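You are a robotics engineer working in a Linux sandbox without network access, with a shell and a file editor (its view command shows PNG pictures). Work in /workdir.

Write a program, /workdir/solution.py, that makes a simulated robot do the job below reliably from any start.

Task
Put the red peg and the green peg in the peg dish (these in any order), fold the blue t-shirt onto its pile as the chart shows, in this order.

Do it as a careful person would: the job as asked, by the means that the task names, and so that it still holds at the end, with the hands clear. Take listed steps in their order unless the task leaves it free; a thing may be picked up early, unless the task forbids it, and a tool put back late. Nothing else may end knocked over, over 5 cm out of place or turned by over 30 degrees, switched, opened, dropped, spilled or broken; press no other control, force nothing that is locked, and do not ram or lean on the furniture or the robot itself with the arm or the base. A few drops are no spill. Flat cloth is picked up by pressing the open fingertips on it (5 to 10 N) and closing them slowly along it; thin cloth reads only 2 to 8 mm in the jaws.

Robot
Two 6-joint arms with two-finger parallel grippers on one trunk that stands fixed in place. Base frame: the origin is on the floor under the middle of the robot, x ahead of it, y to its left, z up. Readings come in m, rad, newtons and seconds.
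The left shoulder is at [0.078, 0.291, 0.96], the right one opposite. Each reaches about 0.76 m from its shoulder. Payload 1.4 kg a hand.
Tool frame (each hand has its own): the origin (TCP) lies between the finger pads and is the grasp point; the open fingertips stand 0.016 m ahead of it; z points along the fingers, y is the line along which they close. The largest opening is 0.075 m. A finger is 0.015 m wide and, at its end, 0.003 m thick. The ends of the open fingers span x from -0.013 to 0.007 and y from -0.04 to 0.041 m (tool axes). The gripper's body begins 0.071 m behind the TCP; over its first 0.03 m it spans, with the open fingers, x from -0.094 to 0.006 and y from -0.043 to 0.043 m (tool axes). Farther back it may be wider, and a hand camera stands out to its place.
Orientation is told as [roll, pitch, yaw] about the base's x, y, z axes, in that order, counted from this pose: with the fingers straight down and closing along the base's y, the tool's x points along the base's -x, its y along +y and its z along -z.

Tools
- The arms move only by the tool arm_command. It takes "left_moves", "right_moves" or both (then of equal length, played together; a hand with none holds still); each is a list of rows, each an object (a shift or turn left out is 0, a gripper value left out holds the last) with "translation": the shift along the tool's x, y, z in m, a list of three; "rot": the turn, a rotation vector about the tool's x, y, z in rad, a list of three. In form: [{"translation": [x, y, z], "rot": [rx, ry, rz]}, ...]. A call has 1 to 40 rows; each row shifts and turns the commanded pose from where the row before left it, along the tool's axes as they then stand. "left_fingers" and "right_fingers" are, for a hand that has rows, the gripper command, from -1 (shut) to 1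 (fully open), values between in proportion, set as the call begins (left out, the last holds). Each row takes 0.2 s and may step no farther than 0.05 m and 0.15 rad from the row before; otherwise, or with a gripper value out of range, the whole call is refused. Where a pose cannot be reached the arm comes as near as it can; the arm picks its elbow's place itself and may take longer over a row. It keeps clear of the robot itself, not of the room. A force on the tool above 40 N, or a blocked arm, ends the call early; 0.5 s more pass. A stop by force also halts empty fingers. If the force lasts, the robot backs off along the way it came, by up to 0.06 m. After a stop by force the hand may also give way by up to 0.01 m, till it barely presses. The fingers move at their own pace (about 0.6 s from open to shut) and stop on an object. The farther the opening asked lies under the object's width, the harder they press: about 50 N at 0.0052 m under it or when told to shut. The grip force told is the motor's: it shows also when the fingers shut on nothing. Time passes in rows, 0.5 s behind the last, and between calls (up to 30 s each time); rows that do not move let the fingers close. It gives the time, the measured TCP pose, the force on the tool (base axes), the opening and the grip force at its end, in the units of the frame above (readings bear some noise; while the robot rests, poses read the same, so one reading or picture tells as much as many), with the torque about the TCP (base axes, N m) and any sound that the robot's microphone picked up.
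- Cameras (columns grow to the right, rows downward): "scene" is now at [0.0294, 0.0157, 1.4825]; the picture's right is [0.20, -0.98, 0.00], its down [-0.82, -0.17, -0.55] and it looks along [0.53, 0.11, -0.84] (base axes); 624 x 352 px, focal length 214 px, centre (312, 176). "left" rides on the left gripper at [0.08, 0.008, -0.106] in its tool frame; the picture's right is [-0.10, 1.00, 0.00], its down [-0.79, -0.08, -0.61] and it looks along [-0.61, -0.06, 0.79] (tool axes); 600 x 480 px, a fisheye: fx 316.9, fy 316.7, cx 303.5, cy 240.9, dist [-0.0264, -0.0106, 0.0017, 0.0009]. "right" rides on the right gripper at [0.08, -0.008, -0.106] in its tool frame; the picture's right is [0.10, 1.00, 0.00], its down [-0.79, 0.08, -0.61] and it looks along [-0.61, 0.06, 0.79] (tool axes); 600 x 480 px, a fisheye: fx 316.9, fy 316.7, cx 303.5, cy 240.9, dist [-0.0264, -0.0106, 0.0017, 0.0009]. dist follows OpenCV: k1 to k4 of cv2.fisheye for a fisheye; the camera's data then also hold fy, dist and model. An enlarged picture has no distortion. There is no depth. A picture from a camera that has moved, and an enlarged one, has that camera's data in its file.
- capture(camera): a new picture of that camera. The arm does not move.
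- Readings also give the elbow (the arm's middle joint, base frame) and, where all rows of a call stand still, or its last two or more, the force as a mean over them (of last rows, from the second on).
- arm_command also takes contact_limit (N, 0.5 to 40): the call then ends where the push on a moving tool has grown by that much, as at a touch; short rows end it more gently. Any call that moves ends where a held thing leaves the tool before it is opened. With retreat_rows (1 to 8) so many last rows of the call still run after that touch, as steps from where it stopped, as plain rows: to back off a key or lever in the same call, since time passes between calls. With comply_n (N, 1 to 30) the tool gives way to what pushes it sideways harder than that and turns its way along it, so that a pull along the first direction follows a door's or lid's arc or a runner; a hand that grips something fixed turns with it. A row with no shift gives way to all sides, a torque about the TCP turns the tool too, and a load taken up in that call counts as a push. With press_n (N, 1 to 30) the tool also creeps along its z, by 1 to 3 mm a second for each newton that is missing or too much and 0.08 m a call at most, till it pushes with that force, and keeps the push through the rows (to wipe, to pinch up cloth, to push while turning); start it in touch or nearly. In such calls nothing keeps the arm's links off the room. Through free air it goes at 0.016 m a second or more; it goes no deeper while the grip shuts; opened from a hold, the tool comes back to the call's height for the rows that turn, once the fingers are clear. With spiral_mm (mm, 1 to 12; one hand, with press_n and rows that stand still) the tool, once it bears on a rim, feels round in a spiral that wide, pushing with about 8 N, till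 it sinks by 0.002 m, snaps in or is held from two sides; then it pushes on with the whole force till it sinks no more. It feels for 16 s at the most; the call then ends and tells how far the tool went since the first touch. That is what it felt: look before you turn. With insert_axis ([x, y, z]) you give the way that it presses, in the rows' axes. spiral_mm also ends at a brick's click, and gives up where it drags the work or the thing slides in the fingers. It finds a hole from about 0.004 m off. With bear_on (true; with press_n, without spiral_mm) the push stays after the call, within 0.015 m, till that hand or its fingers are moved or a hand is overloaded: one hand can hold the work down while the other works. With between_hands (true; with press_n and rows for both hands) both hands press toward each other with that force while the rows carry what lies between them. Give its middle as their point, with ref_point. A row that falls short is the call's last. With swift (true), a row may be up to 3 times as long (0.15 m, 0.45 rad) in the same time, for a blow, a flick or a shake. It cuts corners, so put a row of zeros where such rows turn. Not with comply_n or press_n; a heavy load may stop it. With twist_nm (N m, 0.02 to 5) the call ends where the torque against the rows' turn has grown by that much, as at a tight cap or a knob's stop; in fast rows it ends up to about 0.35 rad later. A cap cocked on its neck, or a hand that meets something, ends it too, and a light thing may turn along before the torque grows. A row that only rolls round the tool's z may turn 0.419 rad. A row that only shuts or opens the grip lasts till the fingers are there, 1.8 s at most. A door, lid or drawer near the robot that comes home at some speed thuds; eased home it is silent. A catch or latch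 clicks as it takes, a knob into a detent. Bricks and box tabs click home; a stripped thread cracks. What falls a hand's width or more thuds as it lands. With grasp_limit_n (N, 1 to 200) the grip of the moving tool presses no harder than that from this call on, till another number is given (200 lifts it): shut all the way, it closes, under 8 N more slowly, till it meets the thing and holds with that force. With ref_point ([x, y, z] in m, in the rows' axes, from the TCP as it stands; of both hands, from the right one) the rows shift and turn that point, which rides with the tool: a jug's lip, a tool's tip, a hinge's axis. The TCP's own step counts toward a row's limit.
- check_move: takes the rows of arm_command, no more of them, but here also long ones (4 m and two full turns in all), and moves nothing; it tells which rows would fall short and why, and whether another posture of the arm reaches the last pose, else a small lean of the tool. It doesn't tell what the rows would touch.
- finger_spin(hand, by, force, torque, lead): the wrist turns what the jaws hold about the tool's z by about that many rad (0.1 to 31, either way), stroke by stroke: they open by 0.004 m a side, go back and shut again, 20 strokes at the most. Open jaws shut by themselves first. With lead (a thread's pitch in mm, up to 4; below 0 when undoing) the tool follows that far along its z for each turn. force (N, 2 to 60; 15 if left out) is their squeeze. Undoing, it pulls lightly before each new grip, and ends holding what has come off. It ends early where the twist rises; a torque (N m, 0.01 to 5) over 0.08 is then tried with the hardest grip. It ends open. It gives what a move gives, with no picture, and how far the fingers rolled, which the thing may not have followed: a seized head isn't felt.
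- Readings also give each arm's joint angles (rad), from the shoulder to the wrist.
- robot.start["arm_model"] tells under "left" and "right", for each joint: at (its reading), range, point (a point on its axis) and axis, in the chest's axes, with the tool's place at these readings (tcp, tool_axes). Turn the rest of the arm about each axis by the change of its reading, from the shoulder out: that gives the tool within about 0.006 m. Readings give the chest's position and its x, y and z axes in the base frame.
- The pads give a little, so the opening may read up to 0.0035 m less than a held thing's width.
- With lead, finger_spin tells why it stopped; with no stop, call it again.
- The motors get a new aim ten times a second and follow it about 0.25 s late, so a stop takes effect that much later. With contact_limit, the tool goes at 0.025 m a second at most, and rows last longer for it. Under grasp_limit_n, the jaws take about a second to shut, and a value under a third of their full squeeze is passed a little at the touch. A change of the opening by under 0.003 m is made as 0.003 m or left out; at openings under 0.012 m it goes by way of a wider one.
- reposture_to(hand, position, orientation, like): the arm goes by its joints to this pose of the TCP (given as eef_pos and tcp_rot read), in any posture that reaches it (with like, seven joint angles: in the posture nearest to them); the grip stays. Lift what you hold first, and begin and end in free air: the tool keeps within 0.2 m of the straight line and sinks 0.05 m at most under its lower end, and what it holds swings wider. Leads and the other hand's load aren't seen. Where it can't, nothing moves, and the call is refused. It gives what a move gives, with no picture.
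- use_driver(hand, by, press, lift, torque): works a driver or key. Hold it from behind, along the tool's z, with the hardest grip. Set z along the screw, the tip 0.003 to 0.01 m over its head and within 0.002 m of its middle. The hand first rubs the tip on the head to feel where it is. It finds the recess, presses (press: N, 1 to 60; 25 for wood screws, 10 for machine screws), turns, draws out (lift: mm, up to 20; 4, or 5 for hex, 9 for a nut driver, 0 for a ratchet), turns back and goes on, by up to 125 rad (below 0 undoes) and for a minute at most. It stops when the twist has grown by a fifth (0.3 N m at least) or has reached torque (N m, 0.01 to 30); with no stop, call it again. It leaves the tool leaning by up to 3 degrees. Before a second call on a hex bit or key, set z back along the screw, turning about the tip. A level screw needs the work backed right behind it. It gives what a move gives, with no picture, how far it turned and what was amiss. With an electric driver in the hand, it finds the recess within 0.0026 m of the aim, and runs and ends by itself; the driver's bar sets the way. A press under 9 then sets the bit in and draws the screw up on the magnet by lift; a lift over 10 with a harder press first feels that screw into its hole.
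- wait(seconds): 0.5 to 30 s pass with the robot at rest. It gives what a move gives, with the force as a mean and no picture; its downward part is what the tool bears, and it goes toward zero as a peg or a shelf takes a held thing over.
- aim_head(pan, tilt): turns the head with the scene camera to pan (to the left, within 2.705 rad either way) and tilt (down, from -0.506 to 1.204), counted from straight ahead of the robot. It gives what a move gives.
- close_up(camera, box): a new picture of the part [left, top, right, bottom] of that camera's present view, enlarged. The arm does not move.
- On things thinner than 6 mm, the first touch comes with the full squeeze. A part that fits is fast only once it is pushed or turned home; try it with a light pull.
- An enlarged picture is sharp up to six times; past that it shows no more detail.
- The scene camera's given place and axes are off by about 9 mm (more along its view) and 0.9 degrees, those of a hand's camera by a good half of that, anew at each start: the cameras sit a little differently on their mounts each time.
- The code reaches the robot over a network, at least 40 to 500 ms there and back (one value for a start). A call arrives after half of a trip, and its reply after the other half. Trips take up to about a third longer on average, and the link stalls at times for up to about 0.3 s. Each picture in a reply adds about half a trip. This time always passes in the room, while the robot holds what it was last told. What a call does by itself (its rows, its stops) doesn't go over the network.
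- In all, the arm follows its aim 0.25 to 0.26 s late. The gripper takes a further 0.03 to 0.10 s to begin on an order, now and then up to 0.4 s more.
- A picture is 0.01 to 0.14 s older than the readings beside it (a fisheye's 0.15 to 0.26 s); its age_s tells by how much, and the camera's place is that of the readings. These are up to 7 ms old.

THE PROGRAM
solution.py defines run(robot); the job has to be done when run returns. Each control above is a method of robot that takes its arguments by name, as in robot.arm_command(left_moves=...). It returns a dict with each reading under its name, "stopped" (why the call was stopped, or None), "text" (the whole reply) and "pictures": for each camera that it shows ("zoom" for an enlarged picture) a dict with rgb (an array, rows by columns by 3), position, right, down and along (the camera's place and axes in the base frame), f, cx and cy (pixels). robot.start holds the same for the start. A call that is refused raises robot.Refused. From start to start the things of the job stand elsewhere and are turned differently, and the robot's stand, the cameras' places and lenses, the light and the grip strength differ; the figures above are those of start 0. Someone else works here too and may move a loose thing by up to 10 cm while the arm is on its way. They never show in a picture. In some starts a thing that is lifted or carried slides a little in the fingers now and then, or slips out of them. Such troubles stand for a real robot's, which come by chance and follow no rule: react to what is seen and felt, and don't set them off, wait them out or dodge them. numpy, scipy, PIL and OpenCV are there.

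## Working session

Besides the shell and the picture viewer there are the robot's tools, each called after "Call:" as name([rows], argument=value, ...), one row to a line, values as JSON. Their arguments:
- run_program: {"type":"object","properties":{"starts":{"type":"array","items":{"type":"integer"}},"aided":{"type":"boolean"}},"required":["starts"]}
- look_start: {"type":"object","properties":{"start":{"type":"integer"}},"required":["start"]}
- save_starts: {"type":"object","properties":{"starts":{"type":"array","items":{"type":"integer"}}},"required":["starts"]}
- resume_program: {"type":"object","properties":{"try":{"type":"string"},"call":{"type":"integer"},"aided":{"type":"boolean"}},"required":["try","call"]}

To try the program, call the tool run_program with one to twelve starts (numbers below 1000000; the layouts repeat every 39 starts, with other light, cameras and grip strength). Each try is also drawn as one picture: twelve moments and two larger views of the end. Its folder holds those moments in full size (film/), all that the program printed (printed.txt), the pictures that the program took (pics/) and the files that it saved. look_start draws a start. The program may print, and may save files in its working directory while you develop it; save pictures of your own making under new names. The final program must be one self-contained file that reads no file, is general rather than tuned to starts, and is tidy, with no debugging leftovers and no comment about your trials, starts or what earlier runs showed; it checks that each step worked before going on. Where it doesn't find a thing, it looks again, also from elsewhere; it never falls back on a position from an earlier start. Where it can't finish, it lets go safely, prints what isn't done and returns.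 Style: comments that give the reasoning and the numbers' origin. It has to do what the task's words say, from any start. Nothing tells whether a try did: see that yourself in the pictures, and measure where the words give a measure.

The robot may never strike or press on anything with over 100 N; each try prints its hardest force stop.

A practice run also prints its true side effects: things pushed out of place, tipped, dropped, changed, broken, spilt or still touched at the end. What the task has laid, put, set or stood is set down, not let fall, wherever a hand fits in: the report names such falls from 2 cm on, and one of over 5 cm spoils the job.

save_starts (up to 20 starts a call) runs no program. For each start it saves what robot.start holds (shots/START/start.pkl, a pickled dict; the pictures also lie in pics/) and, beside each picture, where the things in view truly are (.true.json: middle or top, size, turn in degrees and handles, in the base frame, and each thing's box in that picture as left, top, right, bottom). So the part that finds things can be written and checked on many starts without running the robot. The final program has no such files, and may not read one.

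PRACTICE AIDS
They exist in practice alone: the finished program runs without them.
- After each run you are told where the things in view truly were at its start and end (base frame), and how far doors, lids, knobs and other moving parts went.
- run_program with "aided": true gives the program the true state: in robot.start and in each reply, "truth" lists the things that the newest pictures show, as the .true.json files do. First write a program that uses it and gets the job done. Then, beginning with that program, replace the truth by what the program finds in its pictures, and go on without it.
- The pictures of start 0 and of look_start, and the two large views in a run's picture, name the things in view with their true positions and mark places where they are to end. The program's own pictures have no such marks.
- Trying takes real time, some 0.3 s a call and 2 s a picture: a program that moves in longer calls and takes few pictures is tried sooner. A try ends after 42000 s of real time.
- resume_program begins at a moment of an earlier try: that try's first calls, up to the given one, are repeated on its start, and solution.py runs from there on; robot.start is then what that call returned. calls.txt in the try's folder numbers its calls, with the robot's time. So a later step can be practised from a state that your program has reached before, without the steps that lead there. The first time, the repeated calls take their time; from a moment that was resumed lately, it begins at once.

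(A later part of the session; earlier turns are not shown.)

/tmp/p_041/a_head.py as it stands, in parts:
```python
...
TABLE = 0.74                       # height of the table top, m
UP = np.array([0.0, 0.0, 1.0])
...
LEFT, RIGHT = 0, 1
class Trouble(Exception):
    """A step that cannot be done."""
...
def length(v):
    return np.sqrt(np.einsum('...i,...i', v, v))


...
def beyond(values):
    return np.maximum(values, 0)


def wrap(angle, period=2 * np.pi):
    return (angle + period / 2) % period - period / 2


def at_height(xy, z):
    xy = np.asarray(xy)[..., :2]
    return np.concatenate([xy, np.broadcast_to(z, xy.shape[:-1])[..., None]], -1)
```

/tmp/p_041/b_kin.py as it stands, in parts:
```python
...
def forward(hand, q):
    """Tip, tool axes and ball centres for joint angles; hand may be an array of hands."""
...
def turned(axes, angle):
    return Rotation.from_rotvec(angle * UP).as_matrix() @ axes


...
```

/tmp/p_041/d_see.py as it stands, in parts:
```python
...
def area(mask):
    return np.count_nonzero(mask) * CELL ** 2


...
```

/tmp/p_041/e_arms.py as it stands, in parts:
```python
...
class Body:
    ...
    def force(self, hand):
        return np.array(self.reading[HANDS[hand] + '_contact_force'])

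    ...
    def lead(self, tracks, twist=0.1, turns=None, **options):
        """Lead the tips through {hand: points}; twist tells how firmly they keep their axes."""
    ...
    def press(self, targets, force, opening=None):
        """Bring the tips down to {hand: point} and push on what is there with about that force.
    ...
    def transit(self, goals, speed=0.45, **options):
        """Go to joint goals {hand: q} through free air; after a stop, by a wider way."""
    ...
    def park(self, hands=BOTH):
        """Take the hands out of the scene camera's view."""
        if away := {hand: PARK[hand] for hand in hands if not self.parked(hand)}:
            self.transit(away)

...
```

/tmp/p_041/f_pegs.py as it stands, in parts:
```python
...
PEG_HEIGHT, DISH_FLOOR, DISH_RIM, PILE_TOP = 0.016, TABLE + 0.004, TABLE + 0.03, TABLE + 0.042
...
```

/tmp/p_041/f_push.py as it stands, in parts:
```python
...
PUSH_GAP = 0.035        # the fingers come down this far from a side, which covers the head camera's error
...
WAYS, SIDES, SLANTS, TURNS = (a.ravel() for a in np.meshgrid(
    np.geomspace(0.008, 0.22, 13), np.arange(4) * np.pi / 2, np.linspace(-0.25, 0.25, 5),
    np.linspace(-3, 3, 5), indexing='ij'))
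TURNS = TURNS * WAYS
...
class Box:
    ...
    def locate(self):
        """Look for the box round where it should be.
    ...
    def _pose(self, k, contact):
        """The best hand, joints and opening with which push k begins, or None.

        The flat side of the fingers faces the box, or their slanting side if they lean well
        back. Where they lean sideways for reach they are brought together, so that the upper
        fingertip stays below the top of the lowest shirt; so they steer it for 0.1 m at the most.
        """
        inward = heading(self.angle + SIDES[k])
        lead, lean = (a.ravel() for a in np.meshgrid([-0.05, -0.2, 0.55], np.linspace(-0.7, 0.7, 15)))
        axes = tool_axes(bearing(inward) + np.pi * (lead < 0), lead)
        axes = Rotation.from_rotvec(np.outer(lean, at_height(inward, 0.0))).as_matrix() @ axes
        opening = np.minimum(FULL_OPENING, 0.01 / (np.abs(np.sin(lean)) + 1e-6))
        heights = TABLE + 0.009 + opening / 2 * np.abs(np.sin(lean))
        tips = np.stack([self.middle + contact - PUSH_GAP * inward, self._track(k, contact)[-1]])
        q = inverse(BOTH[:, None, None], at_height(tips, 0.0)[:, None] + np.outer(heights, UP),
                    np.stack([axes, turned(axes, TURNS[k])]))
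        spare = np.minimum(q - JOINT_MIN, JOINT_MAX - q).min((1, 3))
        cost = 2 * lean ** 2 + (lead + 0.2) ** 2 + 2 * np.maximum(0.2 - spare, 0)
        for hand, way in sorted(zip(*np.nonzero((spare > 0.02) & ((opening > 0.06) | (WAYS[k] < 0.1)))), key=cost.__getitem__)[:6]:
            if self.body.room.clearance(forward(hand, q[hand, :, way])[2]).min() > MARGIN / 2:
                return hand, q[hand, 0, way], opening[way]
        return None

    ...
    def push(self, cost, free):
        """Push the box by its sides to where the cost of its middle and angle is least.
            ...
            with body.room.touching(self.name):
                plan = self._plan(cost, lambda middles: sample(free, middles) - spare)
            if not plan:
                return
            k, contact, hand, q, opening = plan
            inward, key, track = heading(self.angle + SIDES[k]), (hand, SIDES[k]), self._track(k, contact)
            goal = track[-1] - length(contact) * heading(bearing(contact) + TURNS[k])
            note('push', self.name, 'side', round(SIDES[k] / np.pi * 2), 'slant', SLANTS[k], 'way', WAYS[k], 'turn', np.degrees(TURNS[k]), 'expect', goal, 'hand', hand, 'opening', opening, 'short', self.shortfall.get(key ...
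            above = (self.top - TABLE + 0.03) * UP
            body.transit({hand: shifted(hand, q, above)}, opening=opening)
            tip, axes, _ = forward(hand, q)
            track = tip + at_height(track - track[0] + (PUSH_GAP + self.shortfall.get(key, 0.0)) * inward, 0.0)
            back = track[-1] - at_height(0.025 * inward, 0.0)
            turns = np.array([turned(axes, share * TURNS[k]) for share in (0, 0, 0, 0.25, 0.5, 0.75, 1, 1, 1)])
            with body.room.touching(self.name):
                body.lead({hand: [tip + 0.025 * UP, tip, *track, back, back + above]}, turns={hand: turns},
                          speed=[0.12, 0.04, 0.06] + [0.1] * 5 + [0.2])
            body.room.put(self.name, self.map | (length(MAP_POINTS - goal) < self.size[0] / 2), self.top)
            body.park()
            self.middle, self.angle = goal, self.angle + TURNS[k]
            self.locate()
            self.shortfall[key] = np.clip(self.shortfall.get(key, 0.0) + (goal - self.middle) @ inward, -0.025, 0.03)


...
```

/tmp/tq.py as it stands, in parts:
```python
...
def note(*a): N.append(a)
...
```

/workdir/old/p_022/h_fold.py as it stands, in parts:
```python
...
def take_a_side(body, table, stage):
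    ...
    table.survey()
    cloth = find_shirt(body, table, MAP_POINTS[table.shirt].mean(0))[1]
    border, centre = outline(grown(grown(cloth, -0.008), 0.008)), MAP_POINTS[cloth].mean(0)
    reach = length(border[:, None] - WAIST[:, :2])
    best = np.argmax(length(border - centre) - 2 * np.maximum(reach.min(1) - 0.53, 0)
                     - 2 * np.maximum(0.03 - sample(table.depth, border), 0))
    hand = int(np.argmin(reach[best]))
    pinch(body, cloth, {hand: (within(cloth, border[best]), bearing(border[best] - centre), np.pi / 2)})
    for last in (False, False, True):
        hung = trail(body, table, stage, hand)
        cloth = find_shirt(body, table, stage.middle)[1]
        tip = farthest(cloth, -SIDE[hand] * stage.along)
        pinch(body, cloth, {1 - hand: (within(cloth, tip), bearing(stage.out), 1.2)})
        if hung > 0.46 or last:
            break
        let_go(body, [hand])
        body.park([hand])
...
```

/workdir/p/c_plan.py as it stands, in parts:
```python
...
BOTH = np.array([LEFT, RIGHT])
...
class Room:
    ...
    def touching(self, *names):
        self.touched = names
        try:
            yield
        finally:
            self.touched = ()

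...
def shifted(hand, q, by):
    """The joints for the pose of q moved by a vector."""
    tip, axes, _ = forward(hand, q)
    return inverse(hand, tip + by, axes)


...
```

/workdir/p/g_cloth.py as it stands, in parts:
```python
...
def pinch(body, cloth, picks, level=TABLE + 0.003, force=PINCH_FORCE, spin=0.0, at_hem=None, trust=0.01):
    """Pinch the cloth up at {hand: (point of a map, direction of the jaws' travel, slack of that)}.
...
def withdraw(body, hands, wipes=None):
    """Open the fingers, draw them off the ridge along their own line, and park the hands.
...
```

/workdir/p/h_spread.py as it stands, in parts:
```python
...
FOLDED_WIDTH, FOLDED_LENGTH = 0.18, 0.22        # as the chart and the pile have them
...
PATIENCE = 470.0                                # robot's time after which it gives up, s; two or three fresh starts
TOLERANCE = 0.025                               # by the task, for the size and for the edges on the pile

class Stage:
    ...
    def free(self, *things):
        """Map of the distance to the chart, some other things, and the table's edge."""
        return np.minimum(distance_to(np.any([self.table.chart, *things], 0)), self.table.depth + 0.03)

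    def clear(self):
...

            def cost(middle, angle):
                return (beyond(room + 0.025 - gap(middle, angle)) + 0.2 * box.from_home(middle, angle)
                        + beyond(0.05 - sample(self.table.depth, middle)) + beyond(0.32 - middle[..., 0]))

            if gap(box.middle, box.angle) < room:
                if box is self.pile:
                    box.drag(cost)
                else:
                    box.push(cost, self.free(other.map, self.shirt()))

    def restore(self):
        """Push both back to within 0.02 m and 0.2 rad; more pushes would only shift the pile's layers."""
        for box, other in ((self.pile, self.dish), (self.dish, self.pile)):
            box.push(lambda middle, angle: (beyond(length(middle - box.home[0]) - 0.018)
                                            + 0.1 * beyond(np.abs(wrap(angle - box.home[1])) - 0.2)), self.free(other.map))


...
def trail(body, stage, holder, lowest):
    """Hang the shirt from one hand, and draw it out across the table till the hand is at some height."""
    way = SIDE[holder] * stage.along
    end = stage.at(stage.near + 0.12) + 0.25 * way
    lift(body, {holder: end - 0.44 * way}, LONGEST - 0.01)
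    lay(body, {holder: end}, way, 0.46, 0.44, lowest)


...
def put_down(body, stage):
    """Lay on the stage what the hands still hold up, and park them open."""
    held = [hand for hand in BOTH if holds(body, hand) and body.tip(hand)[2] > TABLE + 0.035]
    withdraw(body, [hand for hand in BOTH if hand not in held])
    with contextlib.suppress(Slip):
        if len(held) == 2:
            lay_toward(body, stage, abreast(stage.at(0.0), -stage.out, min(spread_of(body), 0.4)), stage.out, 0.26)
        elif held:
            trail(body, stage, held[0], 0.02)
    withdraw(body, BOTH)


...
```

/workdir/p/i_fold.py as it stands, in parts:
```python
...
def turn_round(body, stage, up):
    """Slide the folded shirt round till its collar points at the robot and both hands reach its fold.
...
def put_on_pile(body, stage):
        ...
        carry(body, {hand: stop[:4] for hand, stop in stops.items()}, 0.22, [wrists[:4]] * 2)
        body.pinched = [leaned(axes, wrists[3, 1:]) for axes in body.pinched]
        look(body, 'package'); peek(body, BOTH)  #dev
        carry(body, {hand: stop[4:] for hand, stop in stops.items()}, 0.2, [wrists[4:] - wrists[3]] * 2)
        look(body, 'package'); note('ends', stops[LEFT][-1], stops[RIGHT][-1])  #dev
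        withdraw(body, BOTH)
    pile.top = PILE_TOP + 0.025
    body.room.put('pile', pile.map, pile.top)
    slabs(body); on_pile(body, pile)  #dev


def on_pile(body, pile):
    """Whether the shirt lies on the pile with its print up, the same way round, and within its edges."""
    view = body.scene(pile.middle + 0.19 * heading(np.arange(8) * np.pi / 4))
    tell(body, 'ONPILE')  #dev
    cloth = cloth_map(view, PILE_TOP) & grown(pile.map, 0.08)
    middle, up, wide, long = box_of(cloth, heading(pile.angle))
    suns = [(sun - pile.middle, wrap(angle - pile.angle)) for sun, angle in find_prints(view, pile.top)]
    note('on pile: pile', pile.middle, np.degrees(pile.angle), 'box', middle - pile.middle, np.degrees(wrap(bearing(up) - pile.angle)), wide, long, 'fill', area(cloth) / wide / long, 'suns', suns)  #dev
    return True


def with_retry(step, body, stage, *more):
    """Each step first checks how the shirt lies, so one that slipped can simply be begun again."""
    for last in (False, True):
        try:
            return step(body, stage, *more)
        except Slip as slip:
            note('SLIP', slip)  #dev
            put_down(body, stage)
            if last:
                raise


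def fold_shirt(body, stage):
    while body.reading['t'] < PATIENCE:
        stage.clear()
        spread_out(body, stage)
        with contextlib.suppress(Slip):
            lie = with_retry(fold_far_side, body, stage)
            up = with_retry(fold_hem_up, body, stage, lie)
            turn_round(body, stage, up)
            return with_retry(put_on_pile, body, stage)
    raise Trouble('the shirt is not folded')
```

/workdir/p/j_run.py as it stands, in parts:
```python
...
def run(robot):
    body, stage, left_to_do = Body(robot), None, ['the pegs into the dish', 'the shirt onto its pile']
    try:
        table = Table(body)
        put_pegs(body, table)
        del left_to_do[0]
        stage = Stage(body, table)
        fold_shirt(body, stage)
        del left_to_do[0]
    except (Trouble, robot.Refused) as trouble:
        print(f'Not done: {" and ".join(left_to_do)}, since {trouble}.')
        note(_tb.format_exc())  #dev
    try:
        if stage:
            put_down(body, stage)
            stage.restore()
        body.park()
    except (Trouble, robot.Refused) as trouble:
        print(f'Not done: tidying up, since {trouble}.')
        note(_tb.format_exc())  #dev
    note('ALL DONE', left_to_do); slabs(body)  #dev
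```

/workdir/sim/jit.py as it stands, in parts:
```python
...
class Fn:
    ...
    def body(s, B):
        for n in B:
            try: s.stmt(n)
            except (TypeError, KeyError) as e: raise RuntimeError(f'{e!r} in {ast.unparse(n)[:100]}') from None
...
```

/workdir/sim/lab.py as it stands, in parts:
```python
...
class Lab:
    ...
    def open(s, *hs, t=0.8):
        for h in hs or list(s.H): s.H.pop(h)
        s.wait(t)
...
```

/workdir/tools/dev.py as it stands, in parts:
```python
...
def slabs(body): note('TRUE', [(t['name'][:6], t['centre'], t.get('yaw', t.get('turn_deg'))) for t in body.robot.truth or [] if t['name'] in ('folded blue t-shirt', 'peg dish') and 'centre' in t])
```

```bash
cd /workdir; cat p/c_plan.py; cat p/b_kin.py | sed -n 1,101p
```

```text
# ---------------------------------------------------------------- maps and motion planning
CELL = 0.002                                     # side of a map cell, m
MAP_ORIGIN, MAP_SHAPE = np.array([-0.1, -0.9]), (550, 900)     # rows along x, columns along y
MAP_POINTS = MAP_ORIGIN + CELL * np.stack(np.indices(MAP_SHAPE), -1)
# The trunk's shoulder plate, with the 0.017 m that the robot itself keeps from it.
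PLATE = np.array([[-0.3, -0.427, 0.853], [0.174, 0.427, 0.912]])
MARGIN = 0.012                                   # covers the arms' lag and reading errors
ROOMY = 0.045                                    # the clearance that is kept where it costs little
BOTH = np.array([LEFT, RIGHT])


def sample(field, xy):
    cells = np.moveaxis((np.asarray(xy)[..., :2] - MAP_ORIGIN) / CELL, -1, 0)
    flat = ndimage.map_coordinates(field, cells.reshape(2, -1), float, order=1, mode='nearest')
    return flat.reshape(cells.shape[1:])


def distance_to(mask):
    """Distance of each map cell from a region, below zero inside it."""
    outside, inside = (cv2.distanceTransform(m.astype(np.uint8), cv2.DIST_L2, 5)
                       for m in (mask == 0, mask != 0))
    return np.clip((outside - inside) * CELL, -1, 1)


def box_distance(excess):
    return length(np.maximum(excess, 0)) + np.minimum(excess.max(-1), 0)


class Room:
    """What the arms keep clear of: table, trunk, and named blocks that stand on the table."""

    def __init__(self):
        self.blocks = {}
        self.touched = ()                 # the blocks that are being worked on, and are not avoided
        self.wider = np.zeros(2)          # further distance to keep from the room, and between the arms

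    def put(self, name, mask, top):
        self.blocks[name] = (distance_to(mask), top)

    @contextlib.contextmanager
    def touching(self, *names):
        self.touched = names
        try:
            yield
        finally:
            self.touched = ()

    def clearance(self, balls):
        """Free space round each ball; the two finger balls may touch the table."""
        free = box_distance(np.abs(balls - PLATE.mean(0)) - np.ptp(PLATE, axis=0) / 2)
        free[..., 2:] = np.minimum(free[..., 2:], balls[..., 2:, 2] - TABLE)
        for name, (field, top) in self.blocks.items():
            if name not in self.touched:
                free = np.minimum(free, box_distance(np.stack([sample(field, balls), balls[..., 2] - top], -1)))
        return free - RADII


def arm_gaps(a, b):
    """Free space between each ball of one arm and each of the other."""
    square = (np.sum(a * a, -1)[..., :, None] + np.sum(b * b, -1)[..., None, :]
              - 2 * a @ np.swapaxes(b, -1, -2))
    return np.sqrt(np.maximum(square, 0)) - ARM_RADII[:, None] - ARM_RADII


def refine(room, path, fixed, points, axes, pull, twist):
    """Bend a joint path (steps, hands, joints) toward wanted tips and axes (Gauss-Newton).

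    pull and twist weigh the points and axes; what is marked fixed stays. The weights put
    joint ranges and clearance first, then the points, the axes and smoothness. Returns the
    path and its worst fault in metres: a point missed, or a ball far inside the margin.
    """
    steps = len(path)
    loose = np.repeat(~fixed.ravel(), 6)
    change = np.diff(np.eye(steps), axis=0)
    smooth = np.kron(0.03 ** 2 * change.T @ change, np.diag([1, 1, 1, 0.4, 0.4, 0.3] * 2))
    probes = 1e-4 * np.vstack([np.zeros(12), np.eye(12)]).reshape(13, 1, 2, 6)

    def errors(q, wider=room.wider):
        tip, now, balls = forward(BOTH, q)
        gaps = arm_gaps(balls[..., 0, :, :], balls[..., 1, :, :]) - wider[1] - MARGIN / 2     # both arms stray
        free = np.minimum(room.clearance(balls) - wider[0], np.stack([gaps.min(-1), gaps.min(-2)], -2))
        turn = (now - axes) * twist[..., None, None]
        return np.concatenate([pull[..., None] * (tip - points),
                               -2 * beyond(MARGIN - free) - 0.15 * beyond(ROOMY - free),
                               turn[..., 1], turn[..., 2],
                               2 * (q - np.clip(q, JOINT_MIN, JOINT_MAX))], -1)

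    def cost(q):
        return np.sum(errors(q) ** 2) + q.ravel() @ smooth @ q.ravel()

    worst, damping = cost(path), 1e-3
    for _ in range(30):
        error = errors(path + probes).reshape(13, steps, -1)
        slope = np.moveaxis(error[1:] - error[0], 0, 1) / 1e-4
        normal = smooth.copy()
        for k, block in enumerate(slope @ np.swapaxes(slope, 1, 2)):
            normal[12 * k:12 * k + 12, 12 * k:12 * k + 12] += block
        descent = -(slope @ error[0][..., None]).ravel() - smooth @ path.ravel()
        normal, before = normal[np.ix_(loose, loose)], worst
        for _ in range(7):
            trial = path.copy()
            trial.reshape(-1)[loose] += np.linalg.solve(normal + damping * np.eye(len(normal)),
                                                        descent[loose])
            if (value := cost(trial)) < worst:
                path, worst, damping = trial, value, damping / 4
                break
            damping = damping * 6 + 1e-5
        if before - worst < 0.003 * before:
            break
    path = np.where(fixed[..., None], path, np.clip(path, JOINT_MIN - 0.02, JOINT_MAX + 0.02))
    error = errors(path, (0, 0))
    fault = np.maximum(length(error[..., :3]) * (pull >= 1), -error[..., 3:3 + len(RADII)].min(-1) / 2)
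    return path, np.max(fault * ~fixed)


def plan_transit(room, start, goals, height=TABLE + 0.115):
    """A path to joint goals {hand: q} that climbs steeply and crosses above the heap."""
    end = np.array([np.clip(goals[hand], JOINT_MIN, JOINT_MAX) if hand in goals else start[hand] for hand in BOTH])
    share = 0.5 - 0.5 * np.cos(np.linspace(0, np.pi, 14))
    path = start + share[:, None, None] * (end - start)
    points, axes, _ = forward(BOTH, path)
    ramps = [points[k, :, 2] + 3 * length((points - points[k])[..., :2]) for k in (0, -1)]
    points[..., 2] = np.maximum(points[..., 2], np.minimum(height, np.minimum(*ramps)))
    fixed = np.tile([hand not in goals for hand in BOTH], (len(path), 1))
    fixed[[0, -1]] = True
    weights = np.ones(fixed.shape)
    return refine(room, path, fixed, points, axes, 0.2 * weights, 0.01 * weights)


def plan_carry(room, start, tracks, turns=None, twist=0.012):
    """A path on which tips follow {hand: points} and keep their axes, or take on {hand: axes}."""
    steps = 1 + len(next(iter(tracks.values())))
    path = np.tile(start, (steps, 1, 1))
    points, axes, _ = forward(BOTH, path)
    fixed = np.ones((steps, 2), bool)
    for hand, track in tracks.items():
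        points[1:, hand], fixed[1:, hand] = track, False
    for hand, end in (turns or {}).items():
        if end.ndim == 2:
            turn = Rotation.from_matrix(end @ axes[0, hand].T).as_rotvec()
            end = Rotation.from_rotvec(np.linspace(0 * turn, turn, steps)[1:]).as_matrix() @ axes[0, hand]
        axes[1:, hand] = end
    weights = np.ones(fixed.shape)
    # The search ends in the nearest hollow, so it begins at the wanted poses, or else at the start.
    wanted = np.clip(np.unwrap(inverse(BOTH, points, axes), axis=0), JOINT_MIN, JOINT_MAX)
    best = refine(room, np.where(fixed[..., None], path, wanted), fixed, points, axes, weights, twist * weights)
    if best[1] > MARGIN / 2:
        best = min(best, refine(room, path, fixed, points, axes, weights, twist * weights), key=lambda plan: plan[1])
    return best


def grips(room, hand, point, closing, slack, max_tilt, spin=0.0, lean=0.0):
    """Poses with both fingertips level at a point, best first: their costs and joints.

    closing is the wanted direction of the jaws' travel, and slack how far it may be off;
    max_tilt is passed only where nothing else reaches.
    The wrist keeps room for a later spin about the upright. With a lean it also stands out from
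    the robot, and one fingertip is higher than the other.
    """
    off, flip, tilt = (a.ravel() for a in np.meshgrid(
        np.linspace(-1, 1, 15), (-0.5 * np.pi, 0.5 * np.pi), np.linspace(-1, 1, 19) * (max_tilt + 0.225)))
    axes = leaned(tool_axes(closing + off * slack + flip, tilt), np.array([lean, 0.0]))
    tip = point + np.outer(np.abs(axes[:, 2, :2]) @ [0.007, 0.02], UP)
    q = inverse(hand, np.stack([tip, tip + 0.04 * UP]), axes)
    spare = np.minimum(q - JOINT_MIN, JOINT_MAX - q).min((0, 2))
    free = room.clearance(forward(hand, q[0])[2]).min(-1)
    cost = (0.5 * off ** 2 + 4 * tilt ** 2 + 25 * beyond(np.abs(tilt) - max_tilt) + 0.05 * q[0, :, 5] ** 2
            + 2 * beyond(0.15 - spare) + 30 * beyond(2 * MARGIN - free) + 100 * beyond(MARGIN - free)
            + 10 * beyond(np.abs(q[0, :, 5] + SIDE[hand] * spin) - JOINT_MAX[5]))
    order = [k for k in np.argsort(cost) if spare[k] > 0 and free[k] > MARGIN / 2]
    return cost[order], q[0, order]


def shifted(hand, q, by):
    """The joints for the pose of q moved by a vector."""
    tip, axes, _ = forward(hand, q)
    return inverse(hand, tip + by, axes)


def best_pair(options, rises, wider):
    """Of each hand's grips the cheapest two that keep the arms apart.

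    That also holds when they are lifted by their rises, and when either hand trails the other upward.
    """
    if not all(len(cost) for cost, _ in options):
        return None
    costs, poses = zip(*([a[::len(a) // 130 + 1] for a in option] for option in options))
    shares = ([0, 1, 0.4, 0], [0, 1, 0, 0.4])
    balls = [forward(hand, np.stack([shifted(hand, q, share * rises[hand] * UP) for share in shares[hand]], 1))[2]
             .astype(np.float32) for hand, q in enumerate(poses)]
    gap = np.array([arm_gaps(left, balls[RIGHT]).min((1, 2, 3)) for left in balls[LEFT]]) - wider
    cost = costs[LEFT][:, None] + costs[RIGHT] + 15 * beyond(ROOMY - gap) + 100 * beyond(2 * MARGIN - gap)
    i, j = np.unravel_index(np.argmin(np.where(gap > 0, cost, np.inf)), cost.shape)
    note('pair gap', gap[i, j] + wider, 'cost', cost[i, j])  #dev
    return (poses[LEFT][i], poses[RIGHT][j]) if gap[i, j] > 0 else None


# ---------------------------------------------------------------- kinematics
# The lengths and ranges are those of robot.start["arm_model"], in closed form: a waist,
# three parallel pitch joints, a sideways lean and a roll whose axis misses the fingers.
# All places of a hand in this program are those of its tip, the middle between the fingertips.
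SIDE = np.array([1.0, -1.0])
WAIST = np.array([[0.06, 0.3, 0.96], [0.06, -0.3, 0.96]])
SHOULDER, UPPER_ARM, FOREARM, WRIST, ELBOW_ZERO = 0.02, 0.264, 0.2523, 0.0739, 0.2401
TIP = 0.016                                                    # fingertips ahead of the TCP
WRIST_TO_TIP = np.array([0.044, 0.0, 0.1664 + TIP])
# The ranges less 0.06 rad for corrections; the elbow also stays 0.3 rad short of straight.
JOINT_MIN = np.array([-2.52, -1.47, ELBOW_ZERO + 0.3, -1.47, 0.1, -2.0])
JOINT_MAX = np.array([2.95, 2.0, 2.99, 1.47, 3.04, 2.0])
STIFFNESS = np.array([80.0, 80.0, 80.0, 10.0, 10.0, 10.0])    # N m/rad, torque over lag
DOWN = np.diag([-1.0, 1.0, -1.0])                              # tool axes at roll = pitch = yaw = 0
FULL_OPENING = 0.075
# Balls that cover an arm: a place, the radius toward the room (below zero if it does not count
# there), and that toward the other arm, which also covers what check_move keeps apart.
# First fingers, body, wrist and hand camera, as x, y, z in tool axes.
TOOL_BALLS = np.array(
    [[0, 0, 0, 0.014, 0.022], [-0.008, 0, -0.025, 0.025, 0.031], [-0.025, 0, -0.05, 0.035, 0.032]]
    + [[x, side * y, z, *radii] for side in SIDE for x, y, z, *radii in (
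        [-0.078, 0.028, -0.085, 0.022, 0.022], [-0.044, 0.028, -0.085, 0.022, 0.022],
        [-0.01, 0.028, -0.085, 0.022, 0.022], [-0.114, 0.075, -0.073, -0.03, -0.008])]
    + [[-0.044, 0, -0.125, 0.034, 0.034], [-0.044, 0, -0.166, 0.038, 0.038],
       [0.08, 0, -0.106, 0.018, 0.022], [0.035, 0, -0.12, 0.018, 0.018]]) - [0, 0, TIP, 0, 0]
# Then the wrist's motor and the forearm, along and across their links.
WRIST_BALLS = np.array([[-0.023, -0.083, -0.03, 0.028], [0.027, -0.076, -0.03, 0.028]])
FOREARM_BALLS = np.array([[0, 0, 0.04, 0.052], [0.063, 0, 0.04, 0.042], [0.126, 0, 0.04, 0.036],
                          [0.189, 0, 0.04, 0.036], [0.252, 0, 0.04, 0.049], [0.041, -0.063, -0.03, 0.069]])
RADII, ARM_RADII = np.vstack([balls[:, -2:] for balls in (TOOL_BALLS, WRIST_BALLS, FOREARM_BALLS)]).T


def forward(hand, q):
    """Tip, tool axes and ball centres for joint angles; hand may be an array of hands."""
    side = SIDE[hand][..., None]
    waist, shoulder, elbow, pitch, lean, roll = np.moveaxis(q, -1, 0)[..., None]
    out = at_height(heading(-(side * waist)[..., 0]), 0.0)

    def link(angle):
        return np.sin(angle) * out + np.cos(angle) * UP

    pitch, lean, roll = shoulder + elbow + pitch, side * (lean - np.pi / 2), -side * roll
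    first = WAIST[hand] + SHOULDER * out + UPPER_ARM * link(shoulder)
    forearm = [link(shoulder + elbow - ELBOW_ZERO + turn) for turn in (0, np.pi / 2)]
    ahead, aside, back = link(pitch), at_height(across(out), 0.0), link(pitch + np.pi / 2)
    z = np.cos(lean) * ahead + np.sin(lean) * aside
    y = np.cos(lean) * aside - np.sin(lean) * ahead
    axes = np.stack([np.cos(roll) * back + np.sin(roll) * y,
                     np.cos(roll) * y - np.sin(roll) * back, z], -1)
    wrist = first + FOREARM * forearm[0] + WRIST * ahead
    tip = wrist + axes @ WRIST_TO_TIP
    balls = np.concatenate([tip[..., None, :] + TOOL_BALLS[:, :3] @ np.swapaxes(axes, -1, -2),
                            wrist[..., None, :] + WRIST_BALLS[:, :2] @ np.stack([z, back], -2),
                            first[..., None, :] + FOREARM_BALLS[:, :2] @ np.stack(forearm, -2)], -2)
    return tip, axes, balls


def inverse(hand, tip, axes):
    """Joint angles for tool poses; a pose beyond reach gives a straight elbow."""
    side, wrist = SIDE[hand], tip - axes @ WRIST_TO_TIP - WAIST[hand]
    azimuth, x, z = bearing(wrist), axes[..., 0], axes[..., 2]
    out = at_height(heading(azimuth), 0.0)
    pitch = wrap(np.arctan2(np.sum(z * out, -1), z[..., 2]) - 2.0) + 2.0
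    lean = np.arcsin(np.clip(np.sum(z * np.cross(UP, out), -1), -1, 1))
    back = np.cos(pitch)[..., None] * out - np.sin(pitch)[..., None] * UP
    roll = np.arctan2(np.sum(x * np.cross(z, back), -1), np.sum(x * back, -1))
    far = length(wrist[..., :2]) - SHOULDER - WRIST * np.sin(pitch)
    high = wrist[..., 2] - WRIST * np.cos(pitch)
    bend = np.arccos(np.clip((far ** 2 + high ** 2 - UPPER_ARM ** 2 - FOREARM ** 2)
                             / (2 * UPPER_ARM * FOREARM), -1, 1))
    shoulder = np.arctan2(far, high) - np.arctan2(FOREARM * np.sin(bend),
                                                  UPPER_ARM + FOREARM * np.cos(bend))
    elbow = bend + ELBOW_ZERO
    return np.stack([-side * azimuth, shoulder, elbow, pitch - shoulder - elbow,
                     np.pi / 2 + side * lean, -side * roll], -1)


def tool_axes(yaw, tilt):
    """Fingers down, closing across the direction yaw, their tips tilted toward it."""
    yaw, tilt = np.broadcast_arrays(yaw, tilt)
    toward = at_height(heading(yaw), 0.0)
    y = np.cross(UP, toward)
    z = np.sin(tilt)[..., None] * toward - np.cos(tilt)[..., None] * UP
    return np.stack([np.cross(y, z), y, z], -1)


def turned(axes, angle):
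    return Rotation.from_rotvec(angle * UP).as_matrix() @ axes


def leaned(axes, lean):
    """Tool axes turned so that the wrist moves toward a level vector, by its length in rad."""
    return Rotation.from_rotvec(at_height(across(lean), 0.0)).as_matrix() @ axes


def pressing(hand, q, force):
    """The joint command that makes the soft arm at q push straight down with that force."""
    probes = forward(hand, q + 1e-4 * np.vstack([np.zeros(6), np.eye(6)]))[0][:, 2]
    return q - force * (probes[1:] - probes[0]) / 1e-4 / STIFFNESS
```

```bash
cd /workdir; cat p/f_pegs.py; grep -h "on pile:" keep/04[01]*/log.txt keep/03[89]*/log.txt | cut -c1-330; grep -l "on pile:" keep/*/log.txt
```

```text
# ---------------------------------------------------------------- the table and the pegs
PEG_HEIGHT, DISH_FLOOR, DISH_RIM, PILE_TOP = 0.016, TABLE + 0.004, TABLE + 0.03, TABLE + 0.042
# Tilt, lean and further cost of the grips: the second reaches farther, the last two get under the trunk's edge.
PEG_GRIPS = ((0.5, 0.0, 0.0), (0.75, 0.0, 3.0), (0.4, 0.45, 3.0), (0.4, 0.7, 4.0))


class Table:
    """Where things are, as the head camera last saw them with the arms parked."""

    def __init__(self, body):
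        self.body = body
        body.park()
        body.robot.aim_head(pan=0.0, tilt=1.0)
        self.depth = self.chart = self.pile = None
        self.survey()

    def survey(self):
        self.body.park()
        view = self.view = self.body.scene()
        cloths, self.dish = find_cloths(view), find_dish(view)
        if not cloths or self.dish is None:
            raise Trouble('the shirt or the dish is not in sight')
        room, things = self.body.room, np.any(cloths + [self.dish], 0)
        if self.depth is None:
            self.depth = find_front(view, things)
            self.chart = find_chart(view, things, self.depth)
            room.put('chart', self.chart, TABLE + 0.27)
        self.shirt = cloths[0]
        self.pile = hull(cloths[-1]) if len(cloths) > 1 else np.zeros(MAP_SHAPE, bool)
        room.put('pile', self.pile, PILE_TOP)
        room.put('dish', self.dish & ~grown(self.dish, -0.006), DISH_RIM)

    def free_ground(self):
        """Map of the distance to the nearest thing or edge."""
        return np.minimum(distance_to(self.shirt | self.pile | self.dish | self.chart), self.depth)


def find_peg(view, colour, allowed):
    """Middle and direction of the peg of that colour within a map region, or None."""
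    mask, vivid, light = view.on_level(TABLE + PEG_HEIGHT / 2, getattr(view, colour), view.vivid, view.light)
    found = parts(grown(grown(mask & allowed, 0.006), -0.006), 0.0003)
    for part in sorted(found, key=lambda part: -np.percentile(vivid[part], 90)):
        middle, size, _ = rectangle(part)
        on_table = np.percentile(light[grown(part, 0.03) & ~part], 75) > np.log(120)
        if size[0] < 0.045 and size[1] < 0.14 and on_table:
            return middle, bearing(np.linalg.eigh(np.cov(MAP_POINTS[part].T))[1][:, 1])
    return None


def search_peg(body, colour, allowed):
    """Look for a peg with each hand's camera, from the side: they see under the trunk and behind things."""
    for hand, ahead in itertools.product(BOTH, (0.3, 0.45)):
        tip = np.array([ahead, 0.2 * SIDE[hand], TABLE + 0.17])
        with contextlib.suppress(Blocked):
            body.park([1 - hand])
            body.transit({hand: inverse(hand, tip, tool_axes(-1.5 * SIDE[hand], 0.2))})
            if peg := find_peg(body.hand_view(hand), colour, allowed):
                return peg
    return None


def peg_route(room, peg, goals, max_tilt, lean):
    """The least cost, and for it the hand and its grips on a peg and at one of some goals (point, direction, slack).

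    Both grips have nearly the same tilt, so that the peg comes down level.
    """
    best = (np.inf, None)
    for hand in BOTH:
        cost, q = grips(room, hand, at_height(peg[0], TABLE), peg[1] + np.pi / 2, 0.25, max_tilt, lean=lean)
        for point, direction, slack in goals if len(q) else []:
            cost_to, q_to = grips(room, hand, point, direction + np.pi / 2, slack, max_tilt)
            tilt, tilt_to = (forward(hand, a)[1][:, 2, 0] for a in (q, q_to))
            total = cost[:, None] + cost_to + np.where(np.abs(tilt[:, None] - tilt_to) < 0.14, 0, np.inf)
            if total.size and total.min() < best[0]:
                i, j = np.unravel_index(np.argmin(total), total.shape)
                best = (total.min(), (hand, q[i], q_to[j]))
    return best


def peg_goals(table, colour):
    """Places for a peg in the dish, and free spots on the way there for a change of hands."""
    middle, _, turn = rectangle(table.dish)
    other = find_peg(table.view, 'green' if colour == 'red' else 'red', grown(table.dish, -0.01))
    # The pegs lie side by side, 0.022 m to either side of the dish's middle.
    ways = turn + np.pi / 2 * np.arange(4)
    if other is not None:
        ways = [min(other[1] + np.pi * np.arange(2),
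                    key=lambda way: across(heading(way)) @ (other[0] - middle))]
    free = MAP_POINTS[(table.free_ground() > 0.06) & (MAP_POINTS[..., 0] > 0.24)][::41]
    spots = free[np.argsort(length(free - [0.3, 0.05]))[:40:4]]
    return ([(at_height(middle + 0.022 * across(heading(way)), DISH_FLOOR), way, 0.5) for way in ways],
            [(at_height(spot, TABLE), 0.0, np.pi / 2) for spot in spots])


def has_peg(body, hand):
    return 0.008 < body.opening(hand) < 0.024


def set_peg_down(body, hand, place):
    body.press({hand: place}, 4.0)
    body.fingers([hand], 0.032, grasp_limit_n=200)
    body.lead({hand: [place + 0.06 * UP]})


def carry_peg(body, table, colour, peg, detour):
    """One try to bring a peg into the dish, or at the cost of a detour to where the other hand reaches it."""
    in_dish, on_the_way = peg_goals(table, colour)
    # Look from close by, since the peg may have been moved and the head camera is 0.02 m off.
    for _ in range(3):
        spots = [goal for goal in on_the_way if length(goal[0][:2] - peg[0]) > 0.15]
        best = (np.inf,)
        for (tilt, lean, more), direct in itertools.product(PEG_GRIPS, (True, False)):
            if (more := more + detour * (not direct)) < best[0]:
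                cost, route = peg_route(body.room, peg, in_dish if direct else spots, tilt, lean)
                best = min(best, (cost + more, route, lean, direct), key=lambda choice: choice[0])
        if best[0] == np.inf:
            raise Trouble(f'the {colour} peg is out of reach')
        _, (hand, grip, goal), lean, direct = best
        above = np.array([0.075 * lean, 0.0, 0.06])             # out from under the trunk
        body.park([1 - hand])
        body.transit({hand: shifted(hand, grip, above)}, opening=FULL_OPENING)
        planned, peg = peg, find_peg(body.hand_view(hand), colour, length(MAP_POINTS - peg[0]) < 0.15)
        note('peg', colour, planned, 'hand', hand, 'dish', bool(direct), 'seen', peg)  #dev
        if peg is None:
            return
        if length(peg[0] - planned[0]) < 0.025 and abs(wrap(peg[1] - planned[1], np.pi)) < 0.2:
            break
    low = forward(hand, grip)[0] + at_height(peg[0] - planned[0], 0.0)
    with body.room.touching('pile', 'dish'):        # the grip was planned clear of them, as the head sees all three
        body.press({hand: low}, 5.0, opening=0.042)
    body.grasp(hand, 25)
    body.lead({hand: [low + above]}, opening=None if has_peg(body, hand) else 0.042)
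    if has_peg(body, hand):
        body.transit({hand: shifted(hand, goal, 0.06 * UP)}, speed=0.24)
    if not has_peg(body, hand):
        return
    low = forward(hand, goal)[0]
    if direct:
        dish = find_dish(body.hand_view(hand))
        note('dish', rectangle(table.dish)[0], dish is not None and rectangle(dish))  #dev
        if dish is not None and rectangle(dish)[1][0] > 0.1:
            low[:2] += rectangle(dish)[0] - rectangle(table.dish)[0]
            body.room.put('dish', dish & ~grown(dish, -0.006), DISH_RIM)
    set_peg_down(body, hand, low)


def put_pegs(body, table):
    tried = set()
    for _ in range(10):
        reach = (table.depth > 0) & (length(MAP_POINTS) < 0.9) & ~table.chart & ~table.pile
        pegs = {colour: find_peg(table.view, colour, reach) or search_peg(body, colour, reach) for colour in ('red', 'green')}
        loose = [colour for colour, peg in pegs.items()
                 if peg is None or sample(distance_to(table.dish), peg[0]) > -0.008]
        if not loose:
            return body.park()
        found = [colour for colour in loose if pegs[colour]]
        if not found:
            raise Trouble(f'the {loose[0]} peg is not in sight')
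        with contextlib.suppress(Blocked):
            # A change of hands is better than a grip at full stretch, but one change is enough.
            carry_peg(body, table, found[0], pegs[found[0]], 100 if found[0] in tried else 2.5)
        tried.add(found[0])
        for hand in BOTH:
            if has_peg(body, hand):
                free = MAP_POINTS[(table.free_ground() > 0.06) & (MAP_POINTS[..., 0] > 0.28)]
                set_peg_down(body, hand, at_height(free[np.argmin(length(free - body.tip(hand)[:2]))], TABLE))
        table.survey()
    raise Trouble('the pegs are not in the dish')


   # on pile: pile [ 0.417 -0.146] -7.0156 box [0.002 0.008] 5.7296 0.1894 0.2325 fill 0.9786 suns [(array([-0.005,  0.011]), np.float64(0.2358945020471186))]
   # on pile: pile [ 0.468 -0.293] -36.4074 box [ 0.005 -0.005] 5.7296 0.1866 0.2602 fill 0.9763 suns [(array([ 0.013, -0.006]), np.float64(0.26690335386166497))]
   # on pile: pile [ 0.424 -0.203] 5.1907 box [-0.007  0.004] -0.573 0.1746 0.2076 fill 0.9985 suns [(array([-0.019,  0.003]), np.float64(0.06049556662955391))]
   # on pile: pile [ 0.391 -0.218] 7.4792 box [0.005 0.001] -5.7296 0.1969 0.2363 fill 0.9867 suns [(array([ 0.008, -0.015]), np.float64(-0.16803518531172834))]
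   # on pile: pile [ 0.356 -0.236] -21.0361 box [ 0.    -0.001] 0.573 0.1971 0.2334 fill 0.9838 suns [(array([-0.004, -0.017]), np.float64(-0.06270658122300699))]
   # on pile: pile [ 0.421 -0.328] 1.0184 box [-0.007  0.006] -0.573 0.1709 0.2048 fill 1.0012 suns [(array([-0.02 ,  0.006]), np.float64(0.04494997413546509))]
   # on pile: pile [ 0.415 -0.176] 8.21 box [ 0.006 -0.004] -2.2918 0.1986 0.23 fill 0.9755 suns [(array([ 0.006, -0.022]), np.float64(-0.07265120443931306))]
   # on pile: pile [ 0.549 -0.362] 1.1282 box [ 0.006 -0.003] -4.5837 0.2015 0.2597 fill 0.9546 suns [(array([ 0.024, -0.021]), np.float64(-0.14754231238988336))]
   # on pile: pile [ 0.397 -0.199] 10.0136 box [0.001 0.015] 7.4485 0.2297 0.2382 fill 0.9316 suns [(array([0.017, 0.026]), np.float64(0.32401788749186))]
   # on pile: pile [ 0.39  -0.144] 15.7432 box [ 0.003 -0.006] 1.7189 0.2227 0.2386 fill 0.9361 suns [(array([0.018, 0.008]), np.float64(0.22019177146022617))]
   # on pile: pile [ 0.418 -0.131] -6.8997 box [-0.002 -0.004] -1.7189 0.1874 0.2206 fill 0.9893 suns [(array([-0.01 , -0.001]), np.float64(0.03497376926310736))]
   # on pile: pile [ 0.415 -0.191] 11.3727 box [ 0.011 -0.004] -2.2918 0.1921 0.2374 fill 0.9788 suns [(array([ 0.011, -0.017]), np.float64(-0.018974732571042097))]
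   # on pile: pile [ 0.463 -0.357] 6.3593 box [ 0.004 -0.002] -0.573 0.2045 0.2395 fill 0.9673 suns [(array([ 0.005, -0.015]), np.float64(0.0020179663022892314))]
   # on pile: pile [ 0.471 -0.186] 8.83 box [ 0.012 -0.002] -5.7296 0.2093 0.2482 fill 0.9468 suns [(array([-0.003, -0.03 ]), np.float64(0.012953418438755193))]
   # on pile: pile [ 0.388 -0.181] -1.3378 box [ 0.012 -0.006] -1.1459 0.1939 0.2402 fill 0.9855 suns [(array([0.002, 0.007]), np.float64(-0.013192414142259246))]
   # on pile: pile [ 0.386 -0.462] -8.4998 box [ 0.002 -0.002] 0.573 0.2063 0.241 fill 0.9845 suns [(array([-0.007,  0.016]), np.float64(0.06063117261673989))]
   # on pile: pile [ 0.485 -0.193] 12.7614 box [ 0.007 -0.005] -0.573 0.1969 0.2362 fill 0.9896 suns [(array([-0.002,  0.011]), np.float64(-0.035508607508195844))]
   # on pile: pile [ 0.585 -0.379] -14.3455 box [-0.009  0.   ] -0.573 0.1981 0.2581 fill 0.9766 suns [(array([-0.002,  0.013]), np.float64(-0.015083305374896216))]
keep/039_start79/log.txt
keep/039_start81/log.txt
keep/039_start85/log.txt
keep/040_start126/log.txt
keep/040_start130/log.txt
keep/040_start131/log.txt
keep/040_start149/log.txt
keep/041_start160/log.txt
keep/041_start167/log.txt
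keep/041_start175/log.txt
keep/041_start181/log.txt
```

```bash
cd /workdir; cat /tmp/sub.py; cat > /tmp/ed1.py <<'EOF'
import sys; sys.path.insert(0,'/tmp')
def sub(f,a,b):
    s=open(f).read(); assert s.count(a)==1,(f,a,s.count(a)); open(f,'w').write(s.replace(a,b))
f='p/f_push.py'
sub(f,"heights = TABLE + 0.009 + opening / 2","heights = TABLE + opening / 2")
sub(f,"""            above = (self.top - TABLE + 0.03) * UP
            body.transit({hand: shifted(hand, q, above)}, opening=opening)
            tip, axes, _ = forward(hand, q)
            track = tip + at_height(track - track[0] + (PUSH_GAP + self.shortfall.get(key, 0.0)) * inward, 0.0)
            back = track[-1] - at_height(0.025 * inward, 0.0)
            turns = np.array([turned(axes, share * TURNS[k]) for share in (0, 0, 0, 0.25, 0.5, 0.75, 1, 1, 1)])
            with body.room.touching(self.name):
                body.lead({hand: [tip + 0.025 * UP, tip, *track, back, back + above]}, turns={hand: turns},
                          speed=[0.12, 0.04, 0.06] + [0.1] * 5 + [0.2])
""","""            above = (self.top - TABLE + 0.04) * UP
            body.transit({hand: shifted(hand, q, above)}, opening=opening)
            tip, axes, _ = forward(hand, q)
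            turns = np.array([turned(axes, share * TURNS[k]) for share in (0, 0, 0.25, 0.5, 0.75, 1, 1, 1)])
            with body.room.touching(self.name):
                # The readings may be 0.01 m off in height, so the fingers feel for the table and pass just over it.
                body.press({hand: tip}, 4.0)
                note('push level', body.tip(hand)[2] - tip[2], body.force(hand))  #dev
                tip[2] = min(body.tip(hand)[2], tip[2] + 0.012) + 0.003
                track = tip + at_height(track - track[0] + (PUSH_GAP + self.shortfall.get(key, 0.0)) * inward, 0.0)
                back = track[-1] - at_height(0.025 * inward, 0.0)
                body.lead({hand: [tip, *track, back, back + above]}, turns={hand: turns},
                          speed=[0.06, 0.06] + [0.1] * 5 + [0.2])
""")
f='p/h_spread.py'
sub(f,"""            box.push(lambda middle, angle: (beyond(length(middle - box.home[0]) - 0.018)
                                            + 0.1 * beyond(np.abs(wrap(angle - box.home[1])) - 0.2)), self.free(other.map))
""","""            def cost(middle, angle):
                return beyond(length(middle - box.home[0]) - 0.018) + 0.1 * beyond(np.abs(wrap(angle - box.home[1])) - 0.2)

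            with contextlib.suppress(Blocked):
                box.push(cost, self.free(other.map))
            self.body.park()
        for box in (self.pile, self.dish):
            if length(box.middle - box.home[0]) > 0.045:
                raise Trouble(f'the {box.name} is not back in its place')
""")
f='p/i_fold.py'
sub(f,"    slabs(body); on_pile(body, pile)  #dev\n","    slabs(body)  #dev\n")
sub(f,"""    return True


def with_retry""","""    # Seen from the head, a well laid shirt and its pile are some 0.02 m wider and longer than the chart says.
    return (area(cloth) > 0.96 * wide * long and wide < FOLDED_WIDTH + 0.035 and long < FOLDED_LENGTH + 0.042
            and any(length(shift) < 0.032 and abs(turn) < 0.17 for shift, turn in suns))


def take_off_pile(body, stage):
    pile = stage.pile
    with body.room.touching('pile'):
        pinch(body, pile.map, {LEFT: (pile.middle, pile.angle, np.pi / 2)}, PILE_TOP + 0.012)
        trail(body, stage, LEFT, 0.02)
    withdraw(body, BOTH)
    pile.top = PILE_TOP
    pile.locate()


def with_retry""")
sub(f,"for last in (False, True):","for last in (False, False, True):")
sub(f,"""        with contextlib.suppress(Slip):
            lie = with_retry(fold_far_side, body, stage)
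            up = with_retry(fold_hem_up, body, stage, lie)
            turn_round(body, stage, up)
            return with_retry(put_on_pile, body, stage)
    raise Trouble('the shirt is not folded')
""","""        try:
            lie = with_retry(fold_far_side, body, stage)
            up = with_retry(fold_hem_up, body, stage, lie)
            turn_round(body, stage, up)
            with_retry(put_on_pile, body, stage)
        except Slip:
            continue
        if on_pile(body, stage.pile):
            return
        if body.reading['t'] > PATIENCE - FRESH_START:
            raise Trouble('the shirt does not lie square on its pile')
        with_retry(take_off_pile, body, stage)
    raise Trouble('the shirt is not folded')
""")
sub('p/h_spread.py',"TOLERANCE = 0.025 ","FRESH_START = 150.0                             # the least time that it takes to spread the shirt anew, s\nTOLERANCE = 0.025 ")
EOF
python /tmp/ed1.py; grep -n "push level\|^ *# push " keep/041_start181/log.txt | head; grep -n -A14 "# push pile" keep/041_start160/log.txt | cut -c1-220 | head -60
```

```text
def sub(f,a,b,n=1):
    f='/workdir/'+f
    s=open(f).read(); assert a in s,(f,a); open(f,'w').write(s.replace(a,b) if n==0 else s.replace(a,b,n))
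841:   # push pile side 3 slant 0.125 way 0.1669 turn 0.0 expect [ 0.469 -0.349] hand 1 opening 0.075 short None
900:   # push pile side 3 slant 0.25 way 0.22 turn 0.0 expect [ 0.499 -0.38 ] hand 1 opening 0.075 short None
901-   # transit fault 0.0
902-237 t=400.7 cpu 0.3 real 9 arm_command right_moves=10 right_fingers=1.0 swift=True
903-      r p=[ 0.373 -0.05   0.861] F=[-4.0, -3.7, -0.3] w=0.0749
904-   # lag mm [-1.  4.  1.] mrad [-5.  9. -6. 12. 10. -5.]
905-   # lead fault 0.0009
906-238 t=406.5 cpu 0.0 real 124 arm_command right_moves=25
907-      r p=[ 0.462 -0.267  0.861] F=[0.3, 0.6, -1.0] w=0.0749
908-   # lag mm [-1.  0. -7.] mrad [  1. -20.   2.   1.   6.   7.]
909-   # transit fault 0.0
910-239 t=409.5 cpu 0.1 real 15 arm_command right_moves=10 swift=True
911-      r p=[ 0.161 -0.473  1.041] F=[1.0, -0.1, 0.8] w=0.0749
912-   # lag mm [ 0. -4.  1.] mrad [ -3. -13.  14.   1.  -9.  12.]
913-240 t=None cpu 0.0 real 2 close_up camera=scene box=[341, 124, 487, 251]
914-   # pile [ 0.477 -0.364] 3.1966 misfit 0.007
915:   # push pile side 0 slant 0.125 way 0.042 turn -3.6055 expect [ 0.519 -0.357] hand 1 opening 0.075 short None
916-   # transit fault 0.0016
917-241 t=412.7 cpu 0.9 real 11 arm_command right_moves=5 right_fingers=1.0 swift=True
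918-      r p=[ 0.325 -0.357  0.862] F=[3.1, -1.8, 1.2] w=0.0749
919-   # lag mm [-3. -2.  2.] mrad [  5.   8.   6. -22.  -9.  -0.]
920-   # lead fault 0.0022
921-242 t=417.0 cpu 0.1 real 235 arm_command right_moves=17
922-      r p=[ 0.383 -0.347  0.856] F=[-0.4, -0.3, -2.2] w=0.0749
923-   # lag mm [-1. -4. -9.] mrad [  7. -29.  -4.  18.  -8.   6.]
924-   # transit fault 0.0
925-243 t=419.0 cpu 0.1 real 32 arm_command right_moves=5 swift=True
926-      r p=[ 0.16  -0.465  1.045] F=[-1.5, 0.7, -2.8] w=0.0749
927-   # lag mm [-1.  6.  3.] mrad [-12.   4.  11. -28.  -3.  -1.]
928-244 t=None cpu 0.0 real 3 close_up camera=scene box=[335, 121, 479, 245]
929-   # pile [ 0.483 -0.363] 2.4558 misfit 0.0078
930:   # push pile side 0 slant 0.125 way 0.042 turn -3.6055 expect [ 0.524 -0.358] hand 1 opening 0.075 short 0.03
931-   # transit fault 0.0014
932-245 t=422.2 cpu 0.8 real 12 arm_command right_moves=5 right_fingers=1.0 swift=True
933-      r p=[ 0.336 -0.353  0.862] F=[3.9, -1.0, 0.8] w=0.0749
934-   # lag mm [3. 0. 1.] mrad [ -9. -20.  29. -21. -12. -16.]
935-   # lead fault 0.0018
936-246 t=426.8 cpu 0.0 real 100 arm_command right_moves=19
937-      r p=[ 0.413 -0.339  0.858] F=[-0.2, 0.0, -2.5] w=0.0749
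938-   # lag mm [-7.  1. -7.] mrad [ -8.   4. -31.  19. -16.   1.]
939-   # transit fault 0.0
940-247 t=428.8 cpu 0.1 real 16 arm_command right_moves=5 swift=True
941-      r p=[ 0.159 -0.47   1.041] F=[1.4, -0.2, -2.5] w=0.0749
942-   # lag mm [-2.  0. -2.] mrad [ 3. -1. -6. -1. -1. 11.]
943-248 t=None cpu 0.0 real 3 close_up camera=scene box=[335, 120, 479, 243]
944-   # pile [ 0.492 -0.362] 0.9989 misfit 0.0098
945:   # push pile side 0 slant 0.125 way 0.0318 turn -2.7354 expect [ 0.524 -0.358] hand 1 opening 0.075 short 0.03
946-   # transit fault 0.0009
947-249 t=431.7 cpu 0.8 real 9 arm_command right_moves=4 right_fingers=1.0 swift=True
948-      r p=[ 0.343 -0.349  0.858] F=[0.8, -1.1, 0.7] w=0.0749
949-   # lag mm [ 1. -1. -3.] mrad [ -2. -19.   9.  -0. -10.  -8.]
950-   # lead fault 0.0014
951-250 t=436.1 cpu 0.0 real 51 arm_command right_moves=18
952-      r p=[ 0.415 -0.343  0.856] F=[0.4, -0.3, -2.2] w=0.0749
953-   # lag mm [ -5.  -4. -10.] mrad [  7. -16. -21.  23.  -8.   3.]
954-   # transit fault 0.0
955-251 t=438.1 cpu 0.1 real 12 arm_command right_moves=5 swift=True
956-      r p=[ 0.159 -0.473  1.038] F=[-0.4, 0.2, -2.1] w=0.0749
957-   # lag mm [-2. -3. -5.] mrad [  8.  -9. -12.  12.  -4.  13.]
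958-252 t=None cpu 0.0 real 3 close_up camera=scene box=[335, 120, 479, 243]
959-   # pile [ 0.494 -0.362] -0.3042 misfit 0.01
```

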